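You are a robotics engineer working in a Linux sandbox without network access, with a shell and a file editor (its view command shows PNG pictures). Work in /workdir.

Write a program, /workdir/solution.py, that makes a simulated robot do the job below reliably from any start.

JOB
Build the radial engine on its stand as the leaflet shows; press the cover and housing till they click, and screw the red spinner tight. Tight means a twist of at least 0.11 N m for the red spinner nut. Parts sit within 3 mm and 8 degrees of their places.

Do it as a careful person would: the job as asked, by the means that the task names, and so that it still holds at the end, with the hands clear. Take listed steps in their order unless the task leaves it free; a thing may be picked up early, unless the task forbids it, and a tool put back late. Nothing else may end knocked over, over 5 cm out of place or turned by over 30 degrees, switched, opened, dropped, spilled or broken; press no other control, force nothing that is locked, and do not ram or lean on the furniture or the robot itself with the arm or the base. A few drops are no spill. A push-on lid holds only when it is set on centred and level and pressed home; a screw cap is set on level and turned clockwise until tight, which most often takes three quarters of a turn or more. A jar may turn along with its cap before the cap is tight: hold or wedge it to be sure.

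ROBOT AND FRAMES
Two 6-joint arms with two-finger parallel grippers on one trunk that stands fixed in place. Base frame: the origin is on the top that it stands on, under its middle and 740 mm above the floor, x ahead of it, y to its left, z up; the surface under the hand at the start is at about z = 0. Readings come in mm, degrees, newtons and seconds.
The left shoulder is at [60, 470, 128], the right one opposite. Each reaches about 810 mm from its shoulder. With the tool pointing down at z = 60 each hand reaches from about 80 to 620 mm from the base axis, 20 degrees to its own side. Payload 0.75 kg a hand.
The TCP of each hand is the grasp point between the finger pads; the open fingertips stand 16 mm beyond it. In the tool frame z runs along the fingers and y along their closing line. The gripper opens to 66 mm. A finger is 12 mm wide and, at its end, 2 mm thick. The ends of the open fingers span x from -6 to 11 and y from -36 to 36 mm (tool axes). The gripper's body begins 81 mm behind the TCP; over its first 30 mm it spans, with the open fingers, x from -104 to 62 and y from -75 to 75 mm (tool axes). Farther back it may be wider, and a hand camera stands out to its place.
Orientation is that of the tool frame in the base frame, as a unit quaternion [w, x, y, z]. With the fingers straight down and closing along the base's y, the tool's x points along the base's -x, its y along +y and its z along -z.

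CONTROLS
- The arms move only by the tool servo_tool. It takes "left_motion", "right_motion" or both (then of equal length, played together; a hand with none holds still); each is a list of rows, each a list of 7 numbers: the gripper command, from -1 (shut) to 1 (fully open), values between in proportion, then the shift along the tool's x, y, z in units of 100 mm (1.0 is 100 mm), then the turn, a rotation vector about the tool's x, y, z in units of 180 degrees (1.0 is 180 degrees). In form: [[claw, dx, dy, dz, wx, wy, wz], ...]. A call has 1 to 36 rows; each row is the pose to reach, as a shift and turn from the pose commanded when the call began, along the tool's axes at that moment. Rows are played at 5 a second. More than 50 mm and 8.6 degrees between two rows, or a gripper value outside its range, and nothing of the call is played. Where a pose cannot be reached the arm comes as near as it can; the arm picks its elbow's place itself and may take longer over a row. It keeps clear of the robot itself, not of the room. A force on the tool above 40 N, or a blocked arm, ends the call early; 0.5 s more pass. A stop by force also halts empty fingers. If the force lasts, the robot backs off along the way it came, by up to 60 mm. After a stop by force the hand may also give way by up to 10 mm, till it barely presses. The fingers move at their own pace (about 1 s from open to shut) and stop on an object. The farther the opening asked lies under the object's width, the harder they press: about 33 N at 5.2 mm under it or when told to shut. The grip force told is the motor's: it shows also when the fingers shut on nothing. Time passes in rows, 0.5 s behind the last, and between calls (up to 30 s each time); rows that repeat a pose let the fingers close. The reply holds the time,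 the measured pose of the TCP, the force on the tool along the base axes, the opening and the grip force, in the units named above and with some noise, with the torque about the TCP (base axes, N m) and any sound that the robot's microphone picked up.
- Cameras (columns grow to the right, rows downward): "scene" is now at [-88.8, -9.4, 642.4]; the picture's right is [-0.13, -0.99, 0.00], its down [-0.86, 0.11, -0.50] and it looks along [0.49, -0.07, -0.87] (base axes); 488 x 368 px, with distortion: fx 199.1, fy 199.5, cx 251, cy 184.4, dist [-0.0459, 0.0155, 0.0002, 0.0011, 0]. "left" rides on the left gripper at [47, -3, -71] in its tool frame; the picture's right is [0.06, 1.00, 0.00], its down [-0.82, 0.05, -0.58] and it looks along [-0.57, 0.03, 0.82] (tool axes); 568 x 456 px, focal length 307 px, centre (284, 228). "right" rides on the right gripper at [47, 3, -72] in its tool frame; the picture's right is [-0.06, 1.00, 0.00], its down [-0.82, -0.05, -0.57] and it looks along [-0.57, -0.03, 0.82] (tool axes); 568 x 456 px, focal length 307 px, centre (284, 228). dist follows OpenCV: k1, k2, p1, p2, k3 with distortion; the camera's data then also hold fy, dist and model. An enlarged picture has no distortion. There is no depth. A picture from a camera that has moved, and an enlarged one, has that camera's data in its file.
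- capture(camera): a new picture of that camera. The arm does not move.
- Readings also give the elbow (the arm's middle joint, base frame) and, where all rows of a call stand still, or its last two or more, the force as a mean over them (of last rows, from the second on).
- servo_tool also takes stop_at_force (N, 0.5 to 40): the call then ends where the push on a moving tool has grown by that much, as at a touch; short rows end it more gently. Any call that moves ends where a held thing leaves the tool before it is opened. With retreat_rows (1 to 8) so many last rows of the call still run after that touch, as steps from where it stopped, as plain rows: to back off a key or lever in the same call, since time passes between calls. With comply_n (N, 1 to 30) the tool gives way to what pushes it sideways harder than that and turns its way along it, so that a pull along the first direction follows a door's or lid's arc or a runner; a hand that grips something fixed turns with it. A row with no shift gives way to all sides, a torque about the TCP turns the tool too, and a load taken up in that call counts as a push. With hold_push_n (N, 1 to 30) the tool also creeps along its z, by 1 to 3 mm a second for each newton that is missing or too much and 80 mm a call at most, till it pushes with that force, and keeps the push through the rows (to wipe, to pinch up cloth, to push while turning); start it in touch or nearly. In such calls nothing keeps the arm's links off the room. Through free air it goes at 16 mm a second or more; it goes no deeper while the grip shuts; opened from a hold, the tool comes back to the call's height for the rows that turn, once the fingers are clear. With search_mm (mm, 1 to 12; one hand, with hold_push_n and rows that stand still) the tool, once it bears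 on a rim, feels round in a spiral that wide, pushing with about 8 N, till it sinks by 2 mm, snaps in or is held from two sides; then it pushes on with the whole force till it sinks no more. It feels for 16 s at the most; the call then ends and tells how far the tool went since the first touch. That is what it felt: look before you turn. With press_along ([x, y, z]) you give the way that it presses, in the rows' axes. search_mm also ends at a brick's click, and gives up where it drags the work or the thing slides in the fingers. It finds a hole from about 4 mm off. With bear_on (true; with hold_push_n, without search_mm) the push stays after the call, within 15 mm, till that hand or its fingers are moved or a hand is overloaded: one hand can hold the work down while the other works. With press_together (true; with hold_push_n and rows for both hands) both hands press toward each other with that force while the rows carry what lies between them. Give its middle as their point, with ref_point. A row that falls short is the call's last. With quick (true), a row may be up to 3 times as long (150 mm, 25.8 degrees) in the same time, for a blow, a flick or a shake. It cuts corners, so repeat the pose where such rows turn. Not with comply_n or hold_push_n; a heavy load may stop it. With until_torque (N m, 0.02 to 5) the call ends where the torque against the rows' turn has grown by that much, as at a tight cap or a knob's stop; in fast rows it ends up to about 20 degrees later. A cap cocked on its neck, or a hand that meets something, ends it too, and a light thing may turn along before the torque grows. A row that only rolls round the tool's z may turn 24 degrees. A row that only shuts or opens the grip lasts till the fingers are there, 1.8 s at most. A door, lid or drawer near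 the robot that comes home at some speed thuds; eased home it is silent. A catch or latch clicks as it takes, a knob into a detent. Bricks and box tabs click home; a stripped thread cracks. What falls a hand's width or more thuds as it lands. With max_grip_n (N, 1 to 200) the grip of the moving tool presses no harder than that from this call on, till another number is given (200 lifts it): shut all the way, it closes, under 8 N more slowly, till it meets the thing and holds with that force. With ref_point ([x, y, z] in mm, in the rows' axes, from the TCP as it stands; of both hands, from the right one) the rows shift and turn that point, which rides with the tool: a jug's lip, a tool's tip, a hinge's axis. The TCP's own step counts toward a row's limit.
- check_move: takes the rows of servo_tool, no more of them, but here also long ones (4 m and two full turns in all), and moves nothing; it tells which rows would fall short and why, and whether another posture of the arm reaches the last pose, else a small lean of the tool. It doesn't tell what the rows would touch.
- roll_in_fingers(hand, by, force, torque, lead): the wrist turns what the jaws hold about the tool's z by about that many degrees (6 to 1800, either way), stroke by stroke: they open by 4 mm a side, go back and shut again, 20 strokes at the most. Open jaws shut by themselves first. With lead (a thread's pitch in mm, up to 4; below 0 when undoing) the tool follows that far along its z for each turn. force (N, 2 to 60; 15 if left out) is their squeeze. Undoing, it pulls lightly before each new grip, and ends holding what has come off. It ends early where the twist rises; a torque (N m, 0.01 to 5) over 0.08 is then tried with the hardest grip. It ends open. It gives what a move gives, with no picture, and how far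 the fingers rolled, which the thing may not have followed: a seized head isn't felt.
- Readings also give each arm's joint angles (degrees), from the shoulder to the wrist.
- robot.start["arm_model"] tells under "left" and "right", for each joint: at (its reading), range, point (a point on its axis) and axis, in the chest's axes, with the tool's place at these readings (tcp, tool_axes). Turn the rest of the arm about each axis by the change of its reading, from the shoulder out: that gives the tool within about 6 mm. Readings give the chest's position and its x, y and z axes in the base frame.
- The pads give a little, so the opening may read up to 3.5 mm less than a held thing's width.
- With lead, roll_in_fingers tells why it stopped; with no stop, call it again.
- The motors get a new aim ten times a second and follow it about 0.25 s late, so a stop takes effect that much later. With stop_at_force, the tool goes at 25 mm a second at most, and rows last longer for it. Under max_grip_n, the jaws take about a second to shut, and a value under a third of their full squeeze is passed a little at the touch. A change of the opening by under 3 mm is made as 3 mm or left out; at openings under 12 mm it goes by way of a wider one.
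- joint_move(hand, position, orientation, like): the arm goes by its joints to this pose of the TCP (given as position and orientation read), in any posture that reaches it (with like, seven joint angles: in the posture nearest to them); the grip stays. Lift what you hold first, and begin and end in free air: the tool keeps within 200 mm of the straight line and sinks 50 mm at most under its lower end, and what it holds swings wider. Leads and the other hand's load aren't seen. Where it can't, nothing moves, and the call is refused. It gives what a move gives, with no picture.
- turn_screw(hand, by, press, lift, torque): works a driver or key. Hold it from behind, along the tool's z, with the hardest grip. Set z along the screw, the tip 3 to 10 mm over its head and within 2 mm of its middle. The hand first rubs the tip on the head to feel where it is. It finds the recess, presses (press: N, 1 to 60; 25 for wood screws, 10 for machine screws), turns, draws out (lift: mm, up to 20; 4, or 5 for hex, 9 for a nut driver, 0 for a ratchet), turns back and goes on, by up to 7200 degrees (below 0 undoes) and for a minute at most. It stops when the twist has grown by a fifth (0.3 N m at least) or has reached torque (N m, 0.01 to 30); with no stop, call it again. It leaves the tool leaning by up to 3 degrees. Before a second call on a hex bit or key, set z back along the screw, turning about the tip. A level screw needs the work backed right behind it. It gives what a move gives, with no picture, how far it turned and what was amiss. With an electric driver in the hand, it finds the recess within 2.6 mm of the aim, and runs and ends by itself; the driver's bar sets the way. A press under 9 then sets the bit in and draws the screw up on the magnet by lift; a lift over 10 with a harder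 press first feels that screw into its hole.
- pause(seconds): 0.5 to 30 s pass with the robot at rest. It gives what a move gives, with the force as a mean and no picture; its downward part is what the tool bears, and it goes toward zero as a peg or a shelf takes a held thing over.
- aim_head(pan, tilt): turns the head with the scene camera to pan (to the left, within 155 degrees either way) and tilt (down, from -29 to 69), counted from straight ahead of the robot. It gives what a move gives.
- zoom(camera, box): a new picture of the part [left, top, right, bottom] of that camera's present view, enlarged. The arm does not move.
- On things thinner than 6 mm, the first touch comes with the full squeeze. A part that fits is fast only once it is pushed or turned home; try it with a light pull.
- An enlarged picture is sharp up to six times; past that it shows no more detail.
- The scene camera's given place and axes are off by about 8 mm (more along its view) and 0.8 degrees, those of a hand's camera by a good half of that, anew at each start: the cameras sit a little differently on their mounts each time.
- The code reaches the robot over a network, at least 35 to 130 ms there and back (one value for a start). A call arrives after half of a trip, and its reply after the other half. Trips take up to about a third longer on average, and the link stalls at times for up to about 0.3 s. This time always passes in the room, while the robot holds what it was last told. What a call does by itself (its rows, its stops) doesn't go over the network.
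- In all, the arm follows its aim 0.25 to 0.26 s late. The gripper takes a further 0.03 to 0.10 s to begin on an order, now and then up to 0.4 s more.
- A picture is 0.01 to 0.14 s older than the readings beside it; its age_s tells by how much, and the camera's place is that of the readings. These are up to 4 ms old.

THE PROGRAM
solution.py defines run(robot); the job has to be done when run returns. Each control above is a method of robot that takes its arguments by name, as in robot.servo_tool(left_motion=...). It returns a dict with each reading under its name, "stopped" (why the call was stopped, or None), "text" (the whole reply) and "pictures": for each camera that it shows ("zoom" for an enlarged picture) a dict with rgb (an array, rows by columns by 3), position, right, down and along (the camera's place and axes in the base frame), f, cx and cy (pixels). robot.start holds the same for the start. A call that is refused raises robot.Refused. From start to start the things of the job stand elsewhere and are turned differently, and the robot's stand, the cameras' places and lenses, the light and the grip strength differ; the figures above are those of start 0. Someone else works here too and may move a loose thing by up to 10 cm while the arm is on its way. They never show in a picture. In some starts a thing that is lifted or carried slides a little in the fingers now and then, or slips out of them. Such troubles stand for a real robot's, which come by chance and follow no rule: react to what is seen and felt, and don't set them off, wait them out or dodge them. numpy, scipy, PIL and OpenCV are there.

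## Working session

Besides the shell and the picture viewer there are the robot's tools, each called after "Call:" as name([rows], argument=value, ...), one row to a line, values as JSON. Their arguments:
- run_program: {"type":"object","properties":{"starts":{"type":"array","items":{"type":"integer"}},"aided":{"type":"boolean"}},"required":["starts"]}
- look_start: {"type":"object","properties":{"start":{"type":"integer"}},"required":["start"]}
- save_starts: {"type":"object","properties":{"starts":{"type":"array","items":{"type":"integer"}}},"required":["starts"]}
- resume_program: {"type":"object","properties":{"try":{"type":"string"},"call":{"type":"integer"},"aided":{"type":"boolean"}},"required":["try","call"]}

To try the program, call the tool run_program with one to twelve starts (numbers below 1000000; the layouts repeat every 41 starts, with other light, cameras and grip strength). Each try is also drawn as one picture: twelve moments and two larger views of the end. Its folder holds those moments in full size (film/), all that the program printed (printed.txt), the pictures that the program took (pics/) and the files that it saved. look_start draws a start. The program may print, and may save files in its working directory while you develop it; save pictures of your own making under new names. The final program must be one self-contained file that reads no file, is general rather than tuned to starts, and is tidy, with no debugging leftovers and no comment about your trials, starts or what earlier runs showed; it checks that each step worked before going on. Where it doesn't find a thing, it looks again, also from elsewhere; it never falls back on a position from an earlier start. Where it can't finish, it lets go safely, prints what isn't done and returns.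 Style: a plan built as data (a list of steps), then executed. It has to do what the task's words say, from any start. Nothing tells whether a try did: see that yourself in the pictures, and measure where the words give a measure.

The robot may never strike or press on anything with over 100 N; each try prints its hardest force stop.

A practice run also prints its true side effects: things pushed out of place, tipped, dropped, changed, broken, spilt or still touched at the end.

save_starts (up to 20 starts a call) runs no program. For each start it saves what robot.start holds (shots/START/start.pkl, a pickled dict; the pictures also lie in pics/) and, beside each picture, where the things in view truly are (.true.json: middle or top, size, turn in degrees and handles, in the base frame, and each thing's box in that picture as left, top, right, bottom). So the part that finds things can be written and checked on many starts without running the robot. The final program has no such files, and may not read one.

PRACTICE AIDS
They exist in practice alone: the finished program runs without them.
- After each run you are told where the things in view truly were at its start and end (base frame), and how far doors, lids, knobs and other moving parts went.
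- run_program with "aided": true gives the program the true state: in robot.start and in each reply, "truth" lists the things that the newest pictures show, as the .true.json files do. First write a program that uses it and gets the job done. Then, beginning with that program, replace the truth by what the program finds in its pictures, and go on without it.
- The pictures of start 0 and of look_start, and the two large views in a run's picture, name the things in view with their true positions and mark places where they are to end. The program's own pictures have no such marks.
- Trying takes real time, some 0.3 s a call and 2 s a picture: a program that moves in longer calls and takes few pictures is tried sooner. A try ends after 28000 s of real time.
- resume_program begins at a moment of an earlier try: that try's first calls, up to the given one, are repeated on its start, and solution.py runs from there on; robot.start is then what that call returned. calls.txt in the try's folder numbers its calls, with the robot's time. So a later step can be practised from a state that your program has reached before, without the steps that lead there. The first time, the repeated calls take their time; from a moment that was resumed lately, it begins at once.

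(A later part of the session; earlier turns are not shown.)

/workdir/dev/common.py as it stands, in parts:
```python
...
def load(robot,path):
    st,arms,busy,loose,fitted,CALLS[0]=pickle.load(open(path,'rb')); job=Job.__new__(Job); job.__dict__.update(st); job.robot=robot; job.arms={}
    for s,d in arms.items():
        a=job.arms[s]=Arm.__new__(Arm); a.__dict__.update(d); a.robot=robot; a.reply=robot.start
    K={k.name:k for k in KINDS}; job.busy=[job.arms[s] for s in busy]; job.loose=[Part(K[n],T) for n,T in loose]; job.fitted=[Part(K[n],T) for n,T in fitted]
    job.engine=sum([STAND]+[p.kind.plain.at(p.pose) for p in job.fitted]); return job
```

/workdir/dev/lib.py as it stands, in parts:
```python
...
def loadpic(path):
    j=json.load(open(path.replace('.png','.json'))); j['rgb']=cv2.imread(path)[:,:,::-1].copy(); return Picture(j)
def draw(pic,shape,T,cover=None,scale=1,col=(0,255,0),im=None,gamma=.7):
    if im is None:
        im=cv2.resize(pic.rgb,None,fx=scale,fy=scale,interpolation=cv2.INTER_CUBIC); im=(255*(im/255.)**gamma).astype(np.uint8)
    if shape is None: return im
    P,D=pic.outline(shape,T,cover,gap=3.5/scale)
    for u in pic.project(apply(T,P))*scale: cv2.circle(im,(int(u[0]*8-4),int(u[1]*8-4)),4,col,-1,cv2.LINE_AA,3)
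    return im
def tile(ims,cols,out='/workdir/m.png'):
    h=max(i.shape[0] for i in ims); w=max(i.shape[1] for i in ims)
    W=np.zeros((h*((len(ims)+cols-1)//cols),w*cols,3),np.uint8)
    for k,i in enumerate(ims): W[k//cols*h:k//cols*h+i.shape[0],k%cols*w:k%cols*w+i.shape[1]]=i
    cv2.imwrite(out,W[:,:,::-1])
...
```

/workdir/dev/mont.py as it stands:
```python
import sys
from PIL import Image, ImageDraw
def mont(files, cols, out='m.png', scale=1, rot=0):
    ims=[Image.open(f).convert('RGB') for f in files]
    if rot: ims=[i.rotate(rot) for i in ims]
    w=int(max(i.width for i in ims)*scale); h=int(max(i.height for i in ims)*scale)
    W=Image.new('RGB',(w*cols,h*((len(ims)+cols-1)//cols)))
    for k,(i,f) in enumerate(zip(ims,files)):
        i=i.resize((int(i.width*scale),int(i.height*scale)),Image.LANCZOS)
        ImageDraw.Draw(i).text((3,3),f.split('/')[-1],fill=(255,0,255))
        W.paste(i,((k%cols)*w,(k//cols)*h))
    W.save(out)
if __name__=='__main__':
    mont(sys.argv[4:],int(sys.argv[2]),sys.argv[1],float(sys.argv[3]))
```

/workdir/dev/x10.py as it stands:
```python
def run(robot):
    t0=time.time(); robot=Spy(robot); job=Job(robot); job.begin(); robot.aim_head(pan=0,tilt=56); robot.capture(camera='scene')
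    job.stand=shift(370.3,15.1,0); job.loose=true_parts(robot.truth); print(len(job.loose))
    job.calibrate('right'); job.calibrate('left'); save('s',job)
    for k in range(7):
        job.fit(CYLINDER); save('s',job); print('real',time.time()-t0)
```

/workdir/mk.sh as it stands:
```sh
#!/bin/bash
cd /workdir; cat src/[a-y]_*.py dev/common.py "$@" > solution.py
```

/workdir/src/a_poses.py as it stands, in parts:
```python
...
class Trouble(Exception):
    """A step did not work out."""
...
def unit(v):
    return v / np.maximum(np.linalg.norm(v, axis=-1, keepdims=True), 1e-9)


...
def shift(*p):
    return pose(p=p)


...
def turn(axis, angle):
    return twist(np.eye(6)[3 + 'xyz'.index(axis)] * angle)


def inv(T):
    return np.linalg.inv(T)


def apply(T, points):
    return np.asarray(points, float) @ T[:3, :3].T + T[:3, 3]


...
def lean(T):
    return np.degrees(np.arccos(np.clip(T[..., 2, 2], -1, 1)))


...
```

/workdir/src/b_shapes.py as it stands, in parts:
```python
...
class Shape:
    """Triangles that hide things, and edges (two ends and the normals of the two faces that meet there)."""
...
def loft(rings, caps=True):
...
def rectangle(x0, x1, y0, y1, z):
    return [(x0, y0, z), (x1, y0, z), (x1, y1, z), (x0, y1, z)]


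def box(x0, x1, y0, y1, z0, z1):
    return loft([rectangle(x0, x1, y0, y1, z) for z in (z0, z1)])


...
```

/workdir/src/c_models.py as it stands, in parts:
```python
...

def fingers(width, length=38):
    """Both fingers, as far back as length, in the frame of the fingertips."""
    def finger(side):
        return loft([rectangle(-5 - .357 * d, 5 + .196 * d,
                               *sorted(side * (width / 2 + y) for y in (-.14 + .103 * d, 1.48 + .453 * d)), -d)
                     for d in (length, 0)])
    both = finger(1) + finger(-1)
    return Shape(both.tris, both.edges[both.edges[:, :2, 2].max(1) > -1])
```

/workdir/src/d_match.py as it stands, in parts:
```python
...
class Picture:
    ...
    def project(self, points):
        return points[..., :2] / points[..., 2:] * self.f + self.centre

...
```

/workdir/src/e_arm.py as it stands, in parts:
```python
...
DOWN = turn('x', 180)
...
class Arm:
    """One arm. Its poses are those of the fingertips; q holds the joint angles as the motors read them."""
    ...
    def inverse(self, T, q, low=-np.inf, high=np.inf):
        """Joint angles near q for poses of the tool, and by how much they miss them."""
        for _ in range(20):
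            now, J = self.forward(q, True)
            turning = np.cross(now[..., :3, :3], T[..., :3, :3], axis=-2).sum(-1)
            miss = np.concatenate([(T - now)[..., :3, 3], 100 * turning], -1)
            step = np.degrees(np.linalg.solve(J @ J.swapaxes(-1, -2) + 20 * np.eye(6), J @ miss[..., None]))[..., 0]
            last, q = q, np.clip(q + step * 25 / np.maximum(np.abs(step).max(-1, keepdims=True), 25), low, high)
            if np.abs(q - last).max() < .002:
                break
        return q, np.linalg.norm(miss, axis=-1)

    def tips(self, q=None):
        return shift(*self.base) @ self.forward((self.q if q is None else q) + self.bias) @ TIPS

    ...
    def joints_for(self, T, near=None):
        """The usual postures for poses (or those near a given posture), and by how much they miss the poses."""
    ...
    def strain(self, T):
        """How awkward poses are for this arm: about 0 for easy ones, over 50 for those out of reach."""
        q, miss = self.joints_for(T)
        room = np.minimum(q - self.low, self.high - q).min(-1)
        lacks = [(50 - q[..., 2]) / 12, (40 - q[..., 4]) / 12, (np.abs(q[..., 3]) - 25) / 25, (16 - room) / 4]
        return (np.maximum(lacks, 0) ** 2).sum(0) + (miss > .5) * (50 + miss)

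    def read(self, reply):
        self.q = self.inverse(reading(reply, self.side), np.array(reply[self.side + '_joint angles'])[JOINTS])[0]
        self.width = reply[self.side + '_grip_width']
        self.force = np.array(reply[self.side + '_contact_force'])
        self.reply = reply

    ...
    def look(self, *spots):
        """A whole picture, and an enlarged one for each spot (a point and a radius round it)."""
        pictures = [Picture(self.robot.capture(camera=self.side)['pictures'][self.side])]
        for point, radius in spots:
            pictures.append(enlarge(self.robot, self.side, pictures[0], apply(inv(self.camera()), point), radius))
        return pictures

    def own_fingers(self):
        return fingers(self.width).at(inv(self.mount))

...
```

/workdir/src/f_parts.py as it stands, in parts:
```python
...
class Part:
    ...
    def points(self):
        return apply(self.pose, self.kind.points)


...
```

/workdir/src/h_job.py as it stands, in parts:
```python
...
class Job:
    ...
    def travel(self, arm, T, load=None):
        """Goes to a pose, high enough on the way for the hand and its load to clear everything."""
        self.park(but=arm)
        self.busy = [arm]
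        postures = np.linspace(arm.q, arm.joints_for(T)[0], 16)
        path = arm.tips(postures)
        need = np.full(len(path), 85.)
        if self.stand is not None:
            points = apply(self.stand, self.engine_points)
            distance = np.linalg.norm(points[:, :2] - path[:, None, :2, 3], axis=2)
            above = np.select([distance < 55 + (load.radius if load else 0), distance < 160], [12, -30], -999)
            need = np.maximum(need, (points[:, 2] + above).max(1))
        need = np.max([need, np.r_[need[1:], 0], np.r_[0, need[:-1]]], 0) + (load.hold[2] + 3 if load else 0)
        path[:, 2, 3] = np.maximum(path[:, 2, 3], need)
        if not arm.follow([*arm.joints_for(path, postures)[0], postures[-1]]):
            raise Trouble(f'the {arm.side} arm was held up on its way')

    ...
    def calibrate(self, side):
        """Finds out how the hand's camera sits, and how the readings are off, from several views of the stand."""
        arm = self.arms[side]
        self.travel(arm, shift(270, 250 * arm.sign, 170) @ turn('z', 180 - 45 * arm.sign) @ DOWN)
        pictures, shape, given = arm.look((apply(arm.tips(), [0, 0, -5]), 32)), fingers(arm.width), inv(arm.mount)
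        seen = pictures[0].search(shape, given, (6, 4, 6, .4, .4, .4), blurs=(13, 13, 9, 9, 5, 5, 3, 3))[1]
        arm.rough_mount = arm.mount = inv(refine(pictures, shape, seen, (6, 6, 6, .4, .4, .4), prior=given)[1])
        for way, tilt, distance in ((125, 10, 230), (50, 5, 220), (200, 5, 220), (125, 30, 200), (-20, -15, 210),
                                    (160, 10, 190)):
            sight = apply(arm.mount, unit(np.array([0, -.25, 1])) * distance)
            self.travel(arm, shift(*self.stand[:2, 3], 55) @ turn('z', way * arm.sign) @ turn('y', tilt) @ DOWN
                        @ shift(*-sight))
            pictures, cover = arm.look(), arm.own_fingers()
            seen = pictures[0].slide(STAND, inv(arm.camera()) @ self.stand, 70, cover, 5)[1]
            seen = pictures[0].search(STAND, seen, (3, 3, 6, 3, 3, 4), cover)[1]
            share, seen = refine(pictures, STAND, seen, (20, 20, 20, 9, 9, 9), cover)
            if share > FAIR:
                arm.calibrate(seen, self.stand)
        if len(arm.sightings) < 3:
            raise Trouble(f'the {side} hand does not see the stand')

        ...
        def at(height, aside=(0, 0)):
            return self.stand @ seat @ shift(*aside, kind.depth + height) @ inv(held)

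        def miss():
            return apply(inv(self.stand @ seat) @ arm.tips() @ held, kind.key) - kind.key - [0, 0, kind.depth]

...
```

```bash
cd /workdir && cat > dev/t3.py <<'EOF'
from lib import *
class R: pass
r=R(); r.start=pickle.load(open('shots/0/start.pkl','rb'))
for side in ('right','left'):
  arm=Arm(r,side)
  for way, tilt, distance in ((125, 10, 230), (50, 5, 220), (200, 5, 220), (125, 30, 200), (-20, -15, 210),(160, 10, 190)):
    sight = apply(arm.mount, unit(np.array([0, -.25, 1])) * distance)
    T=shift(370,15, 55) @ turn('z', way * arm.sign) @ turn('y', tilt) @ DOWN@ shift(*-sight)
    q,m=arm.joints_for(T); print(side,T[:3,3],q,round(m,1),arm.tips(q)[:3,3])
EOF
OMP_NUM_THREADS=1 python3 dev/t3.py
```

```text
right [333.94 -33.11 173.52] [58.13 25.31 62.24 -0.54 82.51  3.1 ] 0.0 [333.94 -33.11 173.52]
right [397.69 -20.71 169.33] [ 51.56  62.08  20.     5.9  123.   -75.07] 121.6 [357.59 -70.67  62.76]
right [328.17  32.08 169.33] [ 63.39  66.03  20.    -6.23 123.    79.22] 138.9 [295.05 -37.28  28.61]
right [326.64 -44.61 126.95] [58.71 10.54 98.22 -2.79 41.37  5.25] 0.0 [326.64 -44.61 126.95]
right [372.67  14.34 167.93] [  61.02   38.94   41.18   -9.81   88.44 -139.74] 0.0 [372.67  14.34 167.93]
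right [332.5    2.55 139.25] [62.44 34.85 52.83 -6.73 84.97 42.55] 0.0 [332.5    2.55 139.25]
left [334.41  62.31 173.74] [56.13 19.75 70.9  -0.2  79.39  1.11] 0.0 [334.41  62.31 173.74]
left [397.02  50.02 169.46] [ 49.65  41.87  34.05   5.02 103.21 -79.21] 0.0 [397.02  50.02 169.46]
left [329.09  -1.82 169.46] [ 61.89  44.59  28.98  -5.1  105.67  80.44] 0.0 [329.09  -1.82 169.46]
left [327.05  73.9  127.49] [ 56.29   6.17 104.08  -1.01  39.81   1.86] 0.0 [327.05  73.9  127.49]
left [371.8   16.05 167.73] [  59.42   30.64   55.66   -9.58   82.09 -140.27] 0.0 [371.8   16.05 167.73]
left [333.39  27.06 139.48] [60.75 28.26 63.93 -6.58 80.29 41.4 ] 0.0 [333.39  27.06 139.48]
```

```bash
cd /workdir && python3 - <<'EOF'
s=open('src/e_arm.py').read()
s=s.replace("""            step = np.degrees(np.linalg.solve(J @ J.swapaxes(-1, -2) + 20 * np.eye(6), J @ miss[..., None]))[..., 0]
""","""            pull = (J @ miss[..., None])[..., 0]
            J = J * ~((q <= low) & (pull < 0) | (q >= high) & (pull > 0))[..., None]
            step = np.degrees(np.linalg.solve(J @ J.swapaxes(-1, -2) + 20 * np.eye(6), J @ miss[..., None]))[..., 0]
""")
s=s.replace("""    def read(self, reply):""","""    def viewpoint(self, point, distance, way=0, slant=0):
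        \"\"\"A pose from which the camera sees a point, slanted as far as the arm needs to reach it.\"\"\"
        x, y = point[:2] - self.points[0, :2]
        sight = apply(self.mount, unit(np.array([0, -.25, 1])) * distance)
        poses = np.array([shift(*point) @ turn('z', np.degrees(np.arctan2(y, x))) @ turn('y', -slant - more)
                          @ turn('z', 180 + way) @ DOWN @ shift(*-sight) for more in range(0, 40, 4)])
        return poses[np.argmin(self.strain(poses) + .3 * np.arange(len(poses)))]

    def read(self, reply):""")
open('src/e_arm.py','w').write(s)
s=open('src/h_job.py').read()
old=s[s.index("        for way, tilt, distance in"):s.index("            pictures, cover = arm.look(), arm.own_fingers()")]
new='''        for distance, way, slant in ((230, 0, 10), (220, -80, 0), (200, -140, 0), (200, 0, 30), (190, 40, 10), (220, 100, 0)):
            self.travel(arm, arm.viewpoint(apply(self.stand, [0, 0, 55]), distance, way * arm.sign, slant))
'''
s=s.replace(old,new)
s=s.replace("""        postures = np.linspace(arm.q, arm.joints_for(T)[0], 16)
""","""        goal, miss = arm.joints_for(T)
        if miss > 8:
            raise Trouble(f'the {arm.side} arm does not reach there')
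        postures = np.linspace(arm.q, goal, 16)
""")
open('src/h_job.py','w').write(s)
EOF
cat > dev/t3.py <<'EOF'
from lib import *
class R: pass
r=R(); r.start=pickle.load(open('shots/0/start.pkl','rb'))
for side in ('right','left'):
  arm=Arm(r,side)
  for distance, way, slant in ((230, 0, 10), (220, -80, 0), (200, -140, 0), (200, 0, 30), (190, 40, 10), (220, 100, 0)):
    T=arm.viewpoint(np.array([370,15,55.]),distance,way*arm.sign,slant)
    q,m=arm.joints_for(T); print(side,T[:3,3],q,round(m,1),lean(T@DOWN))
  for z in (120,150,200,260):
    T=shift(400,0,z)@turn('z',100)@DOWN; q,m=arm.joints_for(T); print(q,m,arm.tips(q)[:3,3],lean(arm.tips(q)@DOWN))
EOF
OMP_NUM_THREADS=1 python3 dev/t3.py; ./mk.sh dev/x10.py
```

```text
right [336.   -34.59 173.52] [57.66 25.26 62.31 -0.04 82.47  0.19] 0.0 10.000000000000012
right [381.51 -30.47 168.63] [ 53.91  29.83  56.14   0.69  82.06 -83.59] 0.0 12.000000000000048
right [385.63   4.32 156.25] [  55.61   37.54   45.35    0.35   85.07 -141.85] 0.0 11.999999999999988
right [329.2  -46.38 126.95] [57.62 10.48 98.3  -0.14 41.26  0.23] 0.0 29.999999999999993
right [338.26  -4.11 140.36] [59.02 31.6  58.21 -0.25 80.22 41.57] 0.0 10.000000000000012
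right [332.11  19.19 171.87] [ 60.83  33.92  48.6   -0.67  85.49 103.34] 0.0 11.999999999999988
[ 53.86  53.27  20.     0.03 106.32 133.82] 133.9802262704257 [392.38 -10.43 130.37] 0.3779858370805815
[ 53.86  49.92  20.     0.03 108.2  133.82] 148.9450910385244 [387.57 -17.03 163.02] 1.8410284135396704
[ 53.86  45.19  20.     0.03 109.83 133.82] 146.61914451520593 [381.15 -25.82 208.35] 4.947399181708393
[ 53.86  39.92  20.     0.03 111.1  133.83] 148.02469772184145 [372.64 -37.47 257.54] 8.947109111314495
left [335.01  62.76 173.74] [55.99 19.75 70.91 -0.05 79.39  0.22] 0.0 10.000000000000012
left [388.5   46.85 172.05] [ 52.46  36.29  43.58   0.18  96.14 -83.29] 0.0 4.000000000000042
left [388.36  20.63 155.99] [  53.96   36.31   47.04    0.21   88.62 -141.8 ] 0.0 7.999999999999981
left [327.8   74.44 127.49] [ 55.95   6.16 104.09  -0.18  39.8    0.28] 0.0 29.999999999999993
left [338.63  32.85 140.56] [57.34 25.79 67.8  -0.26 76.45 41.61] 0.0 10.00000000000005
left [337.6    3.55 172.8 ] [ 59.05  33.37  48.86  -0.42  89.77 103.25] 0.0 7.999999999999981
[ 54.27  52.87  20.    -0.02 106.33 -25.78] 153.0065093095557 [389.39  14.74 134.18] 0.841945531548018
[ 54.27  49.96  20.    -0.02 107.48 -25.78] 149.200408065621 [386.26  19.1  162.57] 2.6065945166479634
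[ 54.27  45.27  20.    -0.02 109.13 -25.78] 147.96201720640192 [379.92  27.92 207.29] 5.641715966769809
[ 54.27  39.97  20.    -0.02 110.43 -25.79] 150.88324369641455 [371.44  39.7  256.61] 9.646337766281402
```

```bash
cd /workdir && python3 - <<'EOF'
s=open('src/e_arm.py').read()
old=s[s.index("            pull = (J @ miss"):s.index("            last, q = q, np.clip")]
new='''            for _ in range(2):
                step = np.degrees(np.linalg.solve(J @ J.swapaxes(-1, -2) + 20 * np.eye(6), J @ miss[..., None]))[..., 0]
                J = J * ~((q <= low) & (step < 0) | (q >= high) & (step > 0))[..., None]
'''
s=s.replace(old,new)
open('src/e_arm.py','w').write(s)
EOF
OMP_NUM_THREADS=1 python3 dev/t3.py | grep '^\['; ./mk.sh dev/x10.py
```

```text
[ 53.86  54.5   20.     0.03 104.06 133.82] 7.13821471374431 [397.36  -3.62 118.3 ] 1.4063411952118696
[ 53.86  51.72  20.     0.03 105.29 133.82] 15.07030942189826 [394.51  -7.52 145.91] 2.958444057000599
[ 53.86  47.2   20.     0.03 106.81 133.82] 30.471292982513425 [389.28 -14.69 190.13] 5.958266650935708
[ 53.86  41.3   20.     0.03 123.   133.83] 89.83316455461137 [348.05 -71.17 242.83] 4.335872298944955
[ 54.27  54.6   20.    -0.02 103.29 -25.78] 10.878861408155034 [396.02   5.53 117.22] 2.1488845141672717
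[ 54.27  51.83  20.    -0.02 104.52 -25.78] 18.752102288355047 [393.26   9.37 144.59] 3.692048517428735
[ 54.27  47.34  20.    -0.02 106.02 -25.78] 34.03062800647798 [388.18  16.43 188.43] 6.677356300119324
[ 54.27  41.42  20.    -0.03 123.   -25.79] 94.83517894785082 [345.66  75.53 242.21] 4.376817477311004
```

Call:
run_program(starts=[0,1], aided=true)

```text
start 0: the program crashed; ended at 61 s after 40 calls; force stops 0; side effects: none; picture: runs/018_start0/film.png
truly, at the start (base frame, mm): finned cylinder middle [412.0, 372.0, 18.0], turned -37.0 degrees; finned cylinder middle [519.0, 304.0, 17.0], turned 137.0 degrees; finned cylinder middle [423.0, 230.0, 18.0], turned 6.0 degrees; finned cylinder middle [315.0, 415.0, 18.0], turned -14.0 degrees; finned cylinder middle [310.0, 301.0, 18.0], turned -84.0 degrees; finned cylinder middle [320.0, 209.0, 18.0], turned 93.0 degrees; finned cylinder middle [225.0, 386.0, 18.0], turned -36.0 degrees; planet gear middle [331.0, -182.0, 12.0], turned -91.0 degrees; planet gear middle [319.0, -429.0, 7.0], turned 159.0 degrees; planet gear middle [404.0, -396.0, 12.0], turned -107.0 degrees; wooden propeller middle [171.0, -311.0, 9.0], turned -166.0 degrees; crankcase cover middle [434.0, -141.0, 18.0], turned -2.0 degrees; blue gear housing middle [482.0, -351.0, 37.0], turned 112.0 degrees; red spinner nut middle [256.0, -90.0, 21.0], turned 94.0 degrees; engine stand middle [372.0, 15.0, 40.0], turned -90.0 degrees; cream work board middle [355.0, 15.0, 3.0], turned -90.0 degrees
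truly, at the end (base frame, mm): finned cylinder middle [380.0, 340.0, 18.0], turned -47.0 degrees; finned cylinder middle [519.0, 304.0, 17.0], turned 137.0 degrees; finned cylinder middle [423.0, 230.0, 18.0], turned 6.0 degrees; finned cylinder middle [315.0, 415.0, 18.0], turned -14.0 degrees; finned cylinder middle [310.0, 301.0, 18.0], turned -84.0 degrees; finned cylinder middle [320.0, 209.0, 18.0], turned 93.0 degrees; finned cylinder middle [225.0, 386.0, 18.0], turned -36.0 degrees; planet gear middle [331.0, -182.0, 12.0], turned -91.0 degrees; planet gear middle [319.0, -429.0, 7.0], turned 159.0 degrees; planet gear middle [404.0, -396.0, 12.0], turned -107.0 degrees; wooden propeller middle [171.0, -311.0, 9.0], turned -166.0 degrees; crankcase cover middle [434.0, -141.0, 18.0], turned -2.0 degrees; blue gear housing middle [482.0, -351.0, 37.0], turned 112.0 degrees; red spinner nut middle [256.0, -90.0, 21.0], turned 94.0 degrees; grass pack middle [241.0, -655.0, 12.0], turned -91.0 degrees; putty pack middle [309.0, -655.0, 14.0], turned -90.0 degrees
14
   [9] calibrate fingers 0.89
   [11] calibrate stand 0.73
   [13] calibrate stand 0.79
   [15] calibrate stand 0.75
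   [17] calibrate stand 0.67
   [19] calibrate stand 0.74
   [21] calibrate stand 0.78
   calibrated ('right',) [ 0.55  0.01  0.22 -2.67 -1.75  0.63] [-6.88  4.17  0.43] [-0.24 -0.03 -0.05  0.01  0.43  0.02]
   [25] calibrate fingers 0.81
   [27] calibrate stand 0.74
   [29] calibrate stand 0.80
   [31] calibrate stand 0.79
   [33] calibrate stand 0.69
   [35] calibrate stand 0.76
   [37] calibrate stand 0.80
   calibrated ('left',) [-0.73  0.08 -0.35  2.99  1.56  0.57] [5.58 3.36 0.76] [-0.25 -0.03 -0.04 -0.09  0.35 -0.  ]
[37] t=57.4 CHOOSE cylinder [412.  372.    5.5   0.    0.  -37. ] seat 51 left grasp 0 0 cost 0.0
   [40] sight cylinder 0.25
Traceback (most recent call last):
  File "solution.py", line 988, in run
    job.fit(CYLINDER); save('s',job); print('real',time.time()-t0)
    ~~~~~~~^^^^^^^^^^
  File "solution.py", line 898, in fit
    held = self.pick(arm, part, kind.grasps[g])
  File "solution.py", line 848, in pick
    self.locate(arm, part)
    ~~~~~~~~~~~^^^^^^^^^^^
  File "solution.py", line 774, in locate
    raise Trouble(f'the {kind.name} is not where it was')
<run_path>.Trouble: the cylinder is not where it was

start 1: the program crashed; ended at 328 s after 326 calls; force stops 0; side effects: radial cylinder is still touched; radial stand is still touched; picture: runs/018_start1/film.png
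truly, at the start (base frame, mm): finned cylinder middle [472.0, 289.0, 18.0], turned 92.0 degrees; finned cylinder middle [421.0, 304.0, 18.0], turned -54.0 degrees; finned cylinder middle [491.0, 121.0, 18.0], turned 111.0 degrees; finned cylinder middle [509.0, 403.0, 17.0], turned 176.0 degrees; finned cylinder middle [390.0, 388.0, 18.0], turned 76.0 degrees; finned cylinder middle [398.0, 163.0, 18.0], turned 144.0 degrees; finned cylinder middle [198.0, 255.0, 18.0], turned -84.0 degrees; planet gear middle [363.0, -116.0, 12.0], turned -69.0 degrees; planet gear middle [410.0, -427.0, 7.0], turned -31.0 degrees; planet gear middle [484.0, -253.0, 12.0], turned 129.0 degrees; planet gear middle [368.0, -412.0, 12.0], turned -74.0 degrees; wooden propeller middle [219.0, -228.0, 12.0], turned -41.0 degrees; crankcase cover middle [464.0, -156.0, 18.0], turned 84.0 degrees; blue gear housing middle [502.0, -362.0, 37.0], turned 135.0 degrees; red spinner nut middle [219.0, 72.0, 21.0], turned -23.0 degrees; engine stand middle [372.0, 15.0, 40.0], turned -90.0 degrees
truly, at the end (base frame, mm): finned cylinder middle [356.0, -34.0, 64.0], turned -99.0 degrees; finned cylinder middle [427.0, 32.0, 58.0], turned 3.0 degrees; finned cylinder middle [311.0, -2.0, 58.0], turned -152.0 degrees; finned cylinder middle [347.0, 87.0, 58.0], turned 107.0 degrees; finned cylinder middle [407.0, -18.0, 58.0], turned -47.0 degrees; finned cylinder middle [308.0, 52.0, 58.0], turned 157.0 degrees; finned cylinder middle [400.0, 79.0, 58.0], turned 55.0 degrees; planet gear middle [363.0, -116.0, 12.0], turned -69.0 degrees; planet gear middle [410.0, -427.0, 7.0], turned -31.0 degrees; planet gear middle [484.0, -253.0, 12.0], turned 129.0 degrees; planet gear middle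 [368.0, -412.0, 12.0], turned -74.0 degrees; wooden propeller middle [219.0, -228.0, 12.0], turned -41.0 degrees; crankcase cover middle [464.0, -156.0, 18.0], turned 84.0 degrees; blue gear housing middle [502.0, -362.0, 37.0], turned 135.0 degrees; red spinner nut middle [219.0, 72.0, 21.0], turned -23.0 degrees; engine stand middle [367.0, 28.0, 40.0], turned -86.0 degrees
. ] seat -103 left grasp 0 -10 cost 0.5
   [278] sight cylinder 0.74
   [282] grip (0,) 20.3
   [285] sight cylinder 0.68
   held [ -1.59  -0.12   2.17   0.11 -10.23  -0.05] change [-1.95  0.66  3.06 -0.4   0.21  0.35]
   [298] sight cylinder 0.70
   held [ -0.22   0.52   2.38   3.72 -17.13  -0.65] change [-1.65 -0.79 -0.19 -3.64  6.91  0.29]
   [298] see_engine stand 0.44
   both: stand [365.31  29.43  -0.5   -0.18  -0.37   3.62] rel [-0.39 -0.97  7.67 -4.33  7.35 -0.18]
   [306] stroke miss [ 0.32 -0.18  0.33] F [-0.1 -1.9  3.3]
   [308] stroke miss [ 1.75 -1.7  -0.39] F [ 2.7 -5.6  5.9]
   [310] stroke miss [-0.89  1.    0.37] F [ 0.9 -1.9  2.3]
   [312] stroke miss [-0.66  0.13 -0.1 ] F [ 0.  -1.8  2.3]
   [314] stroke miss [-0.35 -0.01  0.03] F [ 0.9 -1.7  3.1]
   [315] step miss [ 0.48  0.78 -0.93] F [ 0.9 -2.   6.9]
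   [316] step miss [ 0.49  0.68 -0.93] F [-1.9  1.9  2.2]
   [318] sight cylinder 0.70
   held [  0.6    1.09   2.31   7.32 -20.94  -1.43] change [-0.96 -0.72  0.19 -3.64  3.82  0.36]
   [318] see_engine stand 0.43
   both: stand [365.    28.78  -0.55  -0.16   0.09   3.68] rel [-1.04 -0.52  0.99 -3.06  3.69  0.52]
   [322] stroke miss [-0.03  0.21  0.26] F [ 0.  -0.5  3.9]
   [323] step miss [-0.16  0.33 -4.22] F [-0.5 -1.6  2.8]
   [324] step miss [  0.61   0.72 -15.22] F [ 0.9  0.4 13.6]
   [326] sight cylinder 0.70
   held [  0.74   1.13   2.31   7.46 -21.44  -1.46] change [-0.16 -0.04  0.01 -0.14  0.5   0.03]
   [326] see_engine stand 0.36
Traceback (most recent call last):
  File "solution.py", line 988, in run
    job.fit(CYLINDER); save('s',job); print('real',time.time()-t0)
    ~~~~~~~^^^^^^^^^^
  File "solution.py", line 900, in fit
    held = self.insert(arm, kind, held, seat)
  File "solution.py", line 885, in insert
    held = self.see_both(arm, kind, held, seat)
  File "solution.py", line 951, in g
    r=f(self,*a,**k); fmt(self,a,r); return r
  File "solution.py", line 800, in see_both
    self.see_engine(arm, pictures, arm.own_fingers() + kind.shape.at(inv(arm.mount) @ held))
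    ~~~~~~~~~~~~~~~^^^^^^^^^^^^^^^^^^^^^^^^^^^^^^^^^^^^^^^^^^^^^^^^^^^^^^^^^^^^^^^^^^^^^^^^^
  File "solution.py", line 792, in see_engine
    raise Trouble('the stand cannot be made out')
<run_path>.Trouble: the stand cannot be made out
```

```bash
cd /workdir; head -120 runs/018_start0/printed.txt
```

```text
14
   [9] calibrate fingers 0.89
   [11] calibrate stand 0.73
   [13] calibrate stand 0.79
   [15] calibrate stand 0.75
   [17] calibrate stand 0.67
   [19] calibrate stand 0.74
   [21] calibrate stand 0.78
   calibrated ('right',) [ 0.55  0.01  0.22 -2.67 -1.75  0.63] [-6.88  4.17  0.43] [-0.24 -0.03 -0.05  0.01  0.43  0.02]
   [25] calibrate fingers 0.81
   [27] calibrate stand 0.74
   [29] calibrate stand 0.80
   [31] calibrate stand 0.79
   [33] calibrate stand 0.69
   [35] calibrate stand 0.76
   [37] calibrate stand 0.80
   calibrated ('left',) [-0.73  0.08 -0.35  2.99  1.56  0.57] [5.58 3.36 0.76] [-0.25 -0.03 -0.04 -0.09  0.35 -0.  ]
[37] t=57.4 CHOOSE cylinder [412.  372.    5.5   0.    0.  -37. ] seat 51 left grasp 0 0 cost 0.0
   [40] sight cylinder 0.25
Traceback (most recent call last):
  File "solution.py", line 988, in run
    job.fit(CYLINDER); save('s',job); print('real',time.time()-t0)
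    ~~~~~~~^^^^^^^^^^
  File "solution.py", line 898, in fit
    held = self.pick(arm, part, kind.grasps[g])
  File "solution.py", line 848, in pick
    self.locate(arm, part)
    ~~~~~~~~~~~^^^^^^^^^^^
  File "solution.py", line 774, in locate
    raise Trouble(f'the {kind.name} is not where it was')
<run_path>.Trouble: the cylinder is not where it was
```

```bash
cd /workdir && sed -n 18,200p runs/018_start1/printed.txt | grep -v 'sight cyl' | cut -c1-130 | head -150
```

```text
[37] t=56.4 CHOOSE cylinder [509.  403.    4.5   0.    0.  176. ] seat 103 left grasp 0 0 cost 0.0
   [46] grip (0,) 20.3
   held [-2.44 -0.06  3.76  0.12 -0.43 -0.13] change [-0.58 -0.85  1.19 -0.1   0.26 -0.21]
   held [-2.49 -0.08  3.7   0.03 -0.37 -0.12] change [ 0.06  0.03  0.06  0.08 -0.06 -0.01]
   [54] see_engine stand 0.51
   both: stand [370.86  15.41   0.31   0.71   0.06   0.35] rel [ 1.4  -0.22  4.57  0.61  0.66 -0.39]
   [58] stroke miss [-0.01  0.25 -0.04] F [ 0.6 -1.5  2.4]
   [59] step miss [ 0.49 -0.14 -4.29] F [ 1.  -0.6  3.5]
   [60] step miss [  0.4   -0.37 -22.03] F [-0.2 -1.6  5.1]
   held [-2.44 -0.09  3.74 -0.09 -0.55 -0.16] change [-0.06  0.02 -0.04  0.12  0.17  0.04]
   [62] see_engine stand 0.40
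   both: stand [371.02  15.04  -0.02   0.15  -0.05  -0.09] rel [  0.29  -0.01 -21.3   -0.19  -0.39   0.13]
   [63] grip (30.8,) 31.3
   [66] see_engine stand 0.64
  FITTED [ 0.14 -0.11  0.31  0.03  0.21  0.24]
real 83.78297781944275
[66] t=81.5 CHOOSE cylinder [398.  163.    5.5   0.    0.  144. ] seat 154 left grasp 0 0 cost 0.0
   [73] grip (0,) 20.3
   held [-2.58 -0.1   3.95 -0.14 -0.18 -0.04] change [-0.57 -0.68  0.97 -0.04  0.11 -0.33]
   held [-2.57 -0.09  3.96 -0.13 -0.19 -0.04] change [-0.02 -0.   -0.01 -0.01  0.01 -0.  ]
   [81] see_engine stand 0.59
   both: stand [370.87  15.79  -0.61   0.56  -0.06   0.2 ] rel [-0.25  0.42  5.36  0.01 -0.03 -0.34]
   [85] stroke miss [0.44 0.09 0.38] F [ 0.1 -1.   3.6]
   [87] stroke miss [0.27 0.85 0.59] F [ 0.1 -2.   5.7]
   [89] stroke miss [-0.41 -0.4  -0.04] F [-0.7 -1.2  2.7]
   [91] stroke miss [-0.32  0.2  -0.05] F [-0.2 -1.2  2. ]
   [92] step miss [-0.06  0.11 -0.75] F [ 1.4 -4.4 10.9]
   [93] step miss [-0.06  0.11 -0.85] F [ 0.3 -0.5  3.2]
   held [-2.5  -0.11  3.89 -0.31 -0.97 -0.09] change [-0.12  0.03  0.04  0.18  0.78  0.05]
   [95] see_engine stand 0.60
   both: stand [370.89  15.58  -0.45   0.14   0.02   0.1 ] rel [-0.21  0.46 -0.54 -0.23  0.64 -0.1 ]
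   [99] stroke miss [ 0.03 -0.11 -0.15] F [ 0.2 -1.   2.3]
   [100] step miss [-0.21 -0.34 -3.28] F [ 0.4 -1.9  2.3]
   [101] step miss [ -0.26  -0.41 -21.53] F [ 0.5 -1.9  6.2]
   held [-2.47 -0.13  3.89 -0.46 -1.14 -0.11] change [-0.04  0.03 -0.01  0.15  0.17  0.02]
   [103] see_engine stand 0.44
   both: stand [371.19  15.55  -0.51   0.14   0.06  -0.  ] rel [  0.02  -0.2  -21.42  -0.12  -0.04  -0.01]
   [104] grip (30.8,) 31.3
   [107] see_engine stand 0.68
  FITTED [ 0.06 -0.45  0.24 -0.32 -0.01  0.08]
real 126.07043242454529
[107] t=112.8 CHOOSE cylinder [198.  255.    5.5   0.    0.  -84. ] seat 51 left grasp 0 0 cost 0.0
   [116] grip (0,) 20.3
   held [-3.83 -0.07  4.93  0.16  0.19  0.13] change [ 0.84  1.14  0.14  0.06 -0.37 -0.36]
   held [-3.86 -0.08  4.91 -0.01  0.23  0.1 ] change [ 0.04  0.02  0.02  0.16 -0.04  0.03]
   [126] see_engine stand 0.44
   both: stand [370.79  16.13   0.23   1.06   1.22  -0.46] rel [-0.49  2.47  5.28 -1.28 -0.17  0.45]
   [138] stroke miss [0.18 0.04 0.86] F [ 10.7 -13.4   0.3]
   [139] step miss [ 0.51 -0.34  0.46] F [  9.2 -11.8   3.5]
   [140] step miss [0.7  2.15 0.62] F [-1.8  2.3 -4.1]
   held [-3.89 -0.06  4.89  0.15  0.3  -0.06] change [ 0.03 -0.02  0.03 -0.15 -0.07  0.16]
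   [142] see_engine stand 0.55
   both: stand [370.19  15.16  -0.32   0.15   0.01   0.25] rel [ 1.93 -0.05  1.16  1.68 -0.17 -0.73]
   [148] stroke miss [ 0.12 -0.35  0.16] F [ 0.7 -1.6  2.6]
   [150] stroke miss [-1.1  -0.34  1.01] F [ 0.5 -0.9  5.2]
   [152] stroke miss [0.29 0.14 0.21] F [ 0.7 -1.1  2.9]
   [153] step miss [ 0.26 -0.28 -4.39] F [ 0.2 -1.3  3. ]
   [154] step miss [  0.39  -0.35 -21.  ] F [ 2.1 -2.5  8.2]
   held [-3.97 -0.09  4.84  0.01  0.86 -0.11] change [ 0.13  0.04  0.09  0.14 -0.56  0.05]
   [156] see_engine stand 0.41
   both: stand [370.58  15.14  -0.19   0.18  -0.19   0.54] rel [  0.42  -0.28 -21.4    0.12  -0.31  -0.12]
   [157] grip (30.8,) 31.3
   [160] see_engine stand 0.64
  FITTED [ 0.44 -0.15  0.32 -0.11 -0.08  0.07]
real 187.2348988056183
[160] t=162.3 CHOOSE cylinder [491.  121.    5.5   0.    0.  111. ] seat -154 left grasp 180 0 cost 0.1
   [167] grip (0,) 20.3
   held [ -3.19   0.1    3.58  -0.02  -0.23 179.66] change [ 0.2  -0.59  1.24 -0.21  0.01  0.34]
   held [ -3.06   1.9    4.42  -3.45 -24.82 177.14] change [ -0.26  -2.91  -0.28 -15.8    2.25   0.76]
   [184] see_engine stand 0.60
   both: stand [369.85  16.01  -0.69   0.05   0.05  -0.1 ] rel [ -2.46  -2.21   5.57 -15.92   2.63   1.03]
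   [190] stroke miss [-0.54  0.39  0.44] F [ 0.3 -0.4  1.9]
   [192] stroke miss [0.12 0.23 0.39] F [ 0.4 -0.9  3.5]
   [193] step miss [ 0.55  0.38 -3.67] F [ 0.8 -1.2  4.1]
   [194] step miss [  0.28   0.7  -21.2 ] F [ 0.9 -2.5  6.6]
   held [ -2.61   2.15   4.13  -4.25 -25.6  177.19] change [-0.49 -0.29  0.28 -0.48  0.53 -0.11]
   [196] see_engine stand 0.72
   both: stand [370.22  16.18   0.07   0.26  -0.09   0.21] rel [  0.02   0.16 -21.3   -0.2    0.41  -0.36]
   [197] grip (30.8,) 30.7
   [200] see_engine stand 0.75
  FITTED [ 0.38 -0.77 -0.19 -0.75 -0.19 -1.62]
real 241.536123752594
[200] t=205.8 CHOOSE cylinder [390.  388.    5.5   0.    0.   76. ] seat -51 left grasp 180 18 cost 1.0
   [209] grip (0,) 20.3
   held [ -3.04   0.13   4.03 -29.29  -0.45 177.5 ] change [-0.5  -0.13  0.96 -0.12  0.54 -0.04]
   held [ -2.93   0.12   4.02 -29.45  -0.45 177.46] change [-0.12  0.01  0.    0.    0.1   0.01]
   [219] see_engine stand 0.75
   both: stand [369.08  15.82   0.45   0.29   0.2   -0.41] rel [-0.31  0.89  5.79  0.08  0.15  0.06]
   [225] stroke miss [-0.14 -0.97  0.29] F [ 0.6 -2.4  4.7]
   [227] stroke miss [ 0.13 -0.04  0.83] F [ 0.4 -1.6  2.6]
   [228] step miss [ 0.41  0.35 -2.72] F [ 0.4 -1.8  3.2]
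   [229] step miss [  0.39   0.72 -21.68] F [ 0.8 -2.1  5.5]
   held [ -3.27   0.12   4.19 -29.12  -0.55 177.53] change [ 0.36 -0.01 -0.16 -0.06 -0.21 -0.03]
   [231] see_engine stand 0.82
   both: stand [369.56  15.8    0.25   0.14   0.19  -0.4 ] rel [  0.53   0.28 -21.81   0.23  -0.04   0.23]
   [232] grip (30.8,) 31.3
   [235] see_engine stand 0.80
  FITTED [ 0.11  0.42 -0.17  0.03 -0.22  0.11]
real 283.9568154811859
[235] t=240.9 CHOOSE cylinder [421.  304.    5.5   0.    0.  -54. ] seat 0 left grasp 0 -10 cost 0.9
   [244] grip (0,) 20.3
   held [-3.1  -0.05  4.34  0.15 -9.49 -0.16] change [-0.18  0.35  0.37  0.17 -0.41 -0.06]
   held [ -2.91  -0.01   4.35   0.58 -10.78  -0.02] change [-0.29 -0.07 -0.08 -0.41  1.29 -0.17]
   [261] see_engine stand 0.47
   both: stand [366.37  25.93  -0.75   0.34  -0.8    0.93] rel [ 2.29 -3.87  1.47  0.02  2.59 -2.08]
   [267] stroke miss [ 0.32 -0.12  0.13] F [ 0.  -0.9  3.4]
   [268] step miss [ 0.47  0.4  -5.69] F [-1.4  2.7  2. ]
   [269] step miss [  0.42   0.32 -20.13] F [ 3.8 -6.6 10.9]
   held [ -2.86  -0.     4.37   0.7  -11.01  -0.07] change [-0.07 -0.02 -0.03 -0.12  0.23  0.04]
   [271] see_engine stand 0.42
   both: stand [365.53  25.58  -0.44   0.01   0.17   1.85] rel [  0.4   -0.23 -19.76   0.15  -0.76  -0.44]
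   [272] grip (30.8,) 31.3
   [275] see_engine stand 0.53
  FITTED [ 0.28  0.75  4.55 -0.32 -0.77  1.17]
real 338.5673382282257
[275] t=283.4 CHOOSE cylinder [472.  289.    5.5   0.    0.   92. ] seat -103 left grasp 0 -10 cost 0.5
   [282] grip (0,) 20.3
   held [ -1.59  -0.12   2.17   0.11 -10.23  -0.05] change [-1.95  0.66  3.06 -0.4   0.21  0.35]
   held [ -0.22   0.52   2.38   3.72 -17.13  -0.65] change [-1.65 -0.79 -0.19 -3.64  6.91  0.29]
   [298] see_engine stand 0.44
   both: stand [365.31  29.43  -0.5   -0.18  -0.37   3.62] rel [-0.39 -0.97  7.67 -4.33  7.35 -0.18]
   [306] stroke miss [ 0.32 -0.18  0.33] F [-0.1 -1.9  3.3]
   [308] stroke miss [ 1.75 -1.7  -0.39] F [ 2.7 -5.6  5.9]
   [310] stroke miss [-0.89  1.    0.37] F [ 0.9 -1.9  2.3]
   [312] stroke miss [-0.66  0.13 -0.1 ] F [ 0.  -1.8  2.3]
   [314] stroke miss [-0.35 -0.01  0.03] F [ 0.9 -1.7  3.1]
   [315] step miss [ 0.48  0.78 -0.93] F [ 0.9 -2.   6.9]
   [316] step miss [ 0.49  0.68 -0.93] F [-1.9  1.9  2.2]
   held [  0.6    1.09   2.31   7.32 -20.94  -1.43] change [-0.96 -0.72  0.19 -3.64  3.82  0.36]
   [318] see_engine stand 0.43
   both: stand [365.    28.78  -0.55  -0.16   0.09   3.68] rel [-1.04 -0.52  0.99 -3.06  3.69  0.52]
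   [322] stroke miss [-0.03  0.21  0.26] F [ 0.  -0.5  3.9]
   [323] step miss [-0.16  0.33 -4.22] F [-0.5 -1.6  2.8]
   [324] step miss [  0.61   0.72 -15.22] F [ 0.9  0.4 13.6]
   held [  0.74   1.13   2.31   7.46 -21.44  -1.46] change [-0.16 -0.04  0.01 -0.14  0.5   0.03]
   [326] see_engine stand 0.36
Traceback (most recent call last):
  File "solution.py", line 988, in run
    job.fit(CYLINDER); save('s',job); print('real',time.time()-t0)
    ~~~~~~~^^^^^^^^^^
  File "solution.py", line 900, in fit
    held = self.insert(arm, kind, held, seat)
```

```bash
cd /workdir && rm -f m.png; python3 dev/mont.py m.png 1 .85 runs/018_start1/d0{126,184,326}.jpg
```

```text
(no output)
```

View /workdir/m.png

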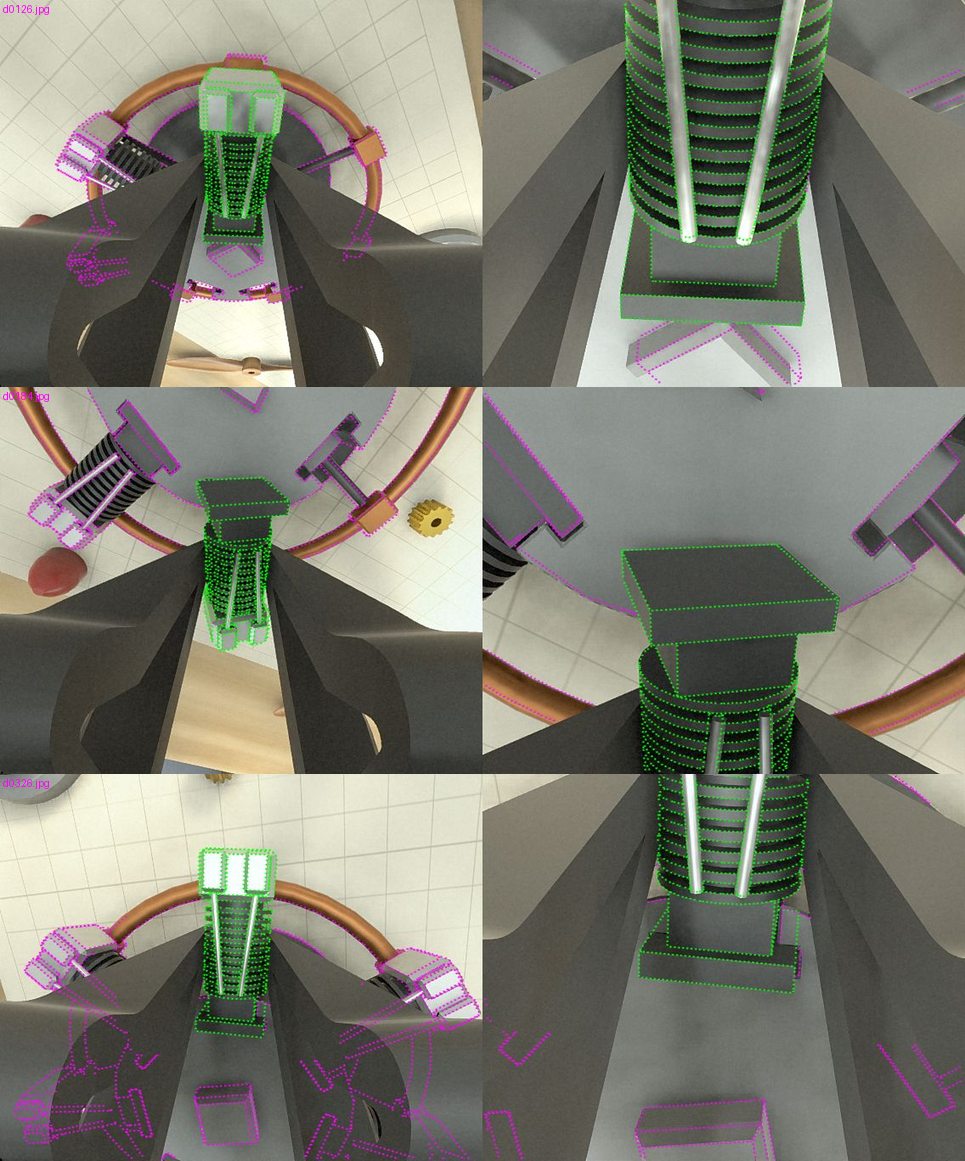

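```bash
cd /workdir && python3 - <<'EOF'
s=open('src/c_models.py').read()
old=s[s.index("def fingers("):]
new='''def fingers(width):
    """Both fingers, in the frame of the fingertips; only the edges near the tips are true to shape."""
    def finger(length):
        return loft([rectangle(-5 - .357 * d, 5 + .196 * d, -.14 + .103 * d, 1.48 + .453 * d, -d) for d in (length, 0)])
    root = finger(80) + box(-40, 14, 9, 80, -80, -53)
    one = (Shape(root.tris, finger(38).edges[finger(38).edges[:, :2, 2].max(1) > -1])).at(shift(0, width / 2, 0))
    mirror = np.array([1, -1, 1])
    return one + Shape(one.tris[:, ::-1] * mirror, one.edges * mirror)


'''
s=s.replace(old,new)
open('src/c_models.py','w').write(s)
EOF
cat > dev/t4.py <<'EOF'
from lib import *
class R: pass
ims=[]
for run,st,pic,w in (('018_start1','s_37','125_left',20.3),('018_start1','s_37','036_left',66),('018_start0','s_37','039_left',39.8)):
    arms=pickle.load(open(f'runs/{run}/{st}.pkl','rb'))[1]; m=arms['left']['mount']
    f=sorted(glob.glob(f'runs/{run}/pics/*_left.png'),key=lambda p:abs(int(p.split('/')[-1][:3])-int(pic[:3])))[0]
    p=loadpic(f); im=draw(p,fingers(w),inv(m),gamma=.5); mask=np.zeros(im.shape[:2],np.uint8)
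    for t in apply(inv(m),fingers(w).tris):
        if t[:,2].min()>1: cv2.fillConvexPoly(mask,p.project(t).astype(np.int32),1)
    print(apply(inv(m),fingers(w).tris)[...,2].min())
    im[mask>0,2]=160; ims.append(im)
tile(ims,3)
EOF
rm -f m.png; OMP_NUM_THREADS=1 python3 dev/t4.py
```

```text
17.844781970937674
17.121780009717654
28.025635849555982
```

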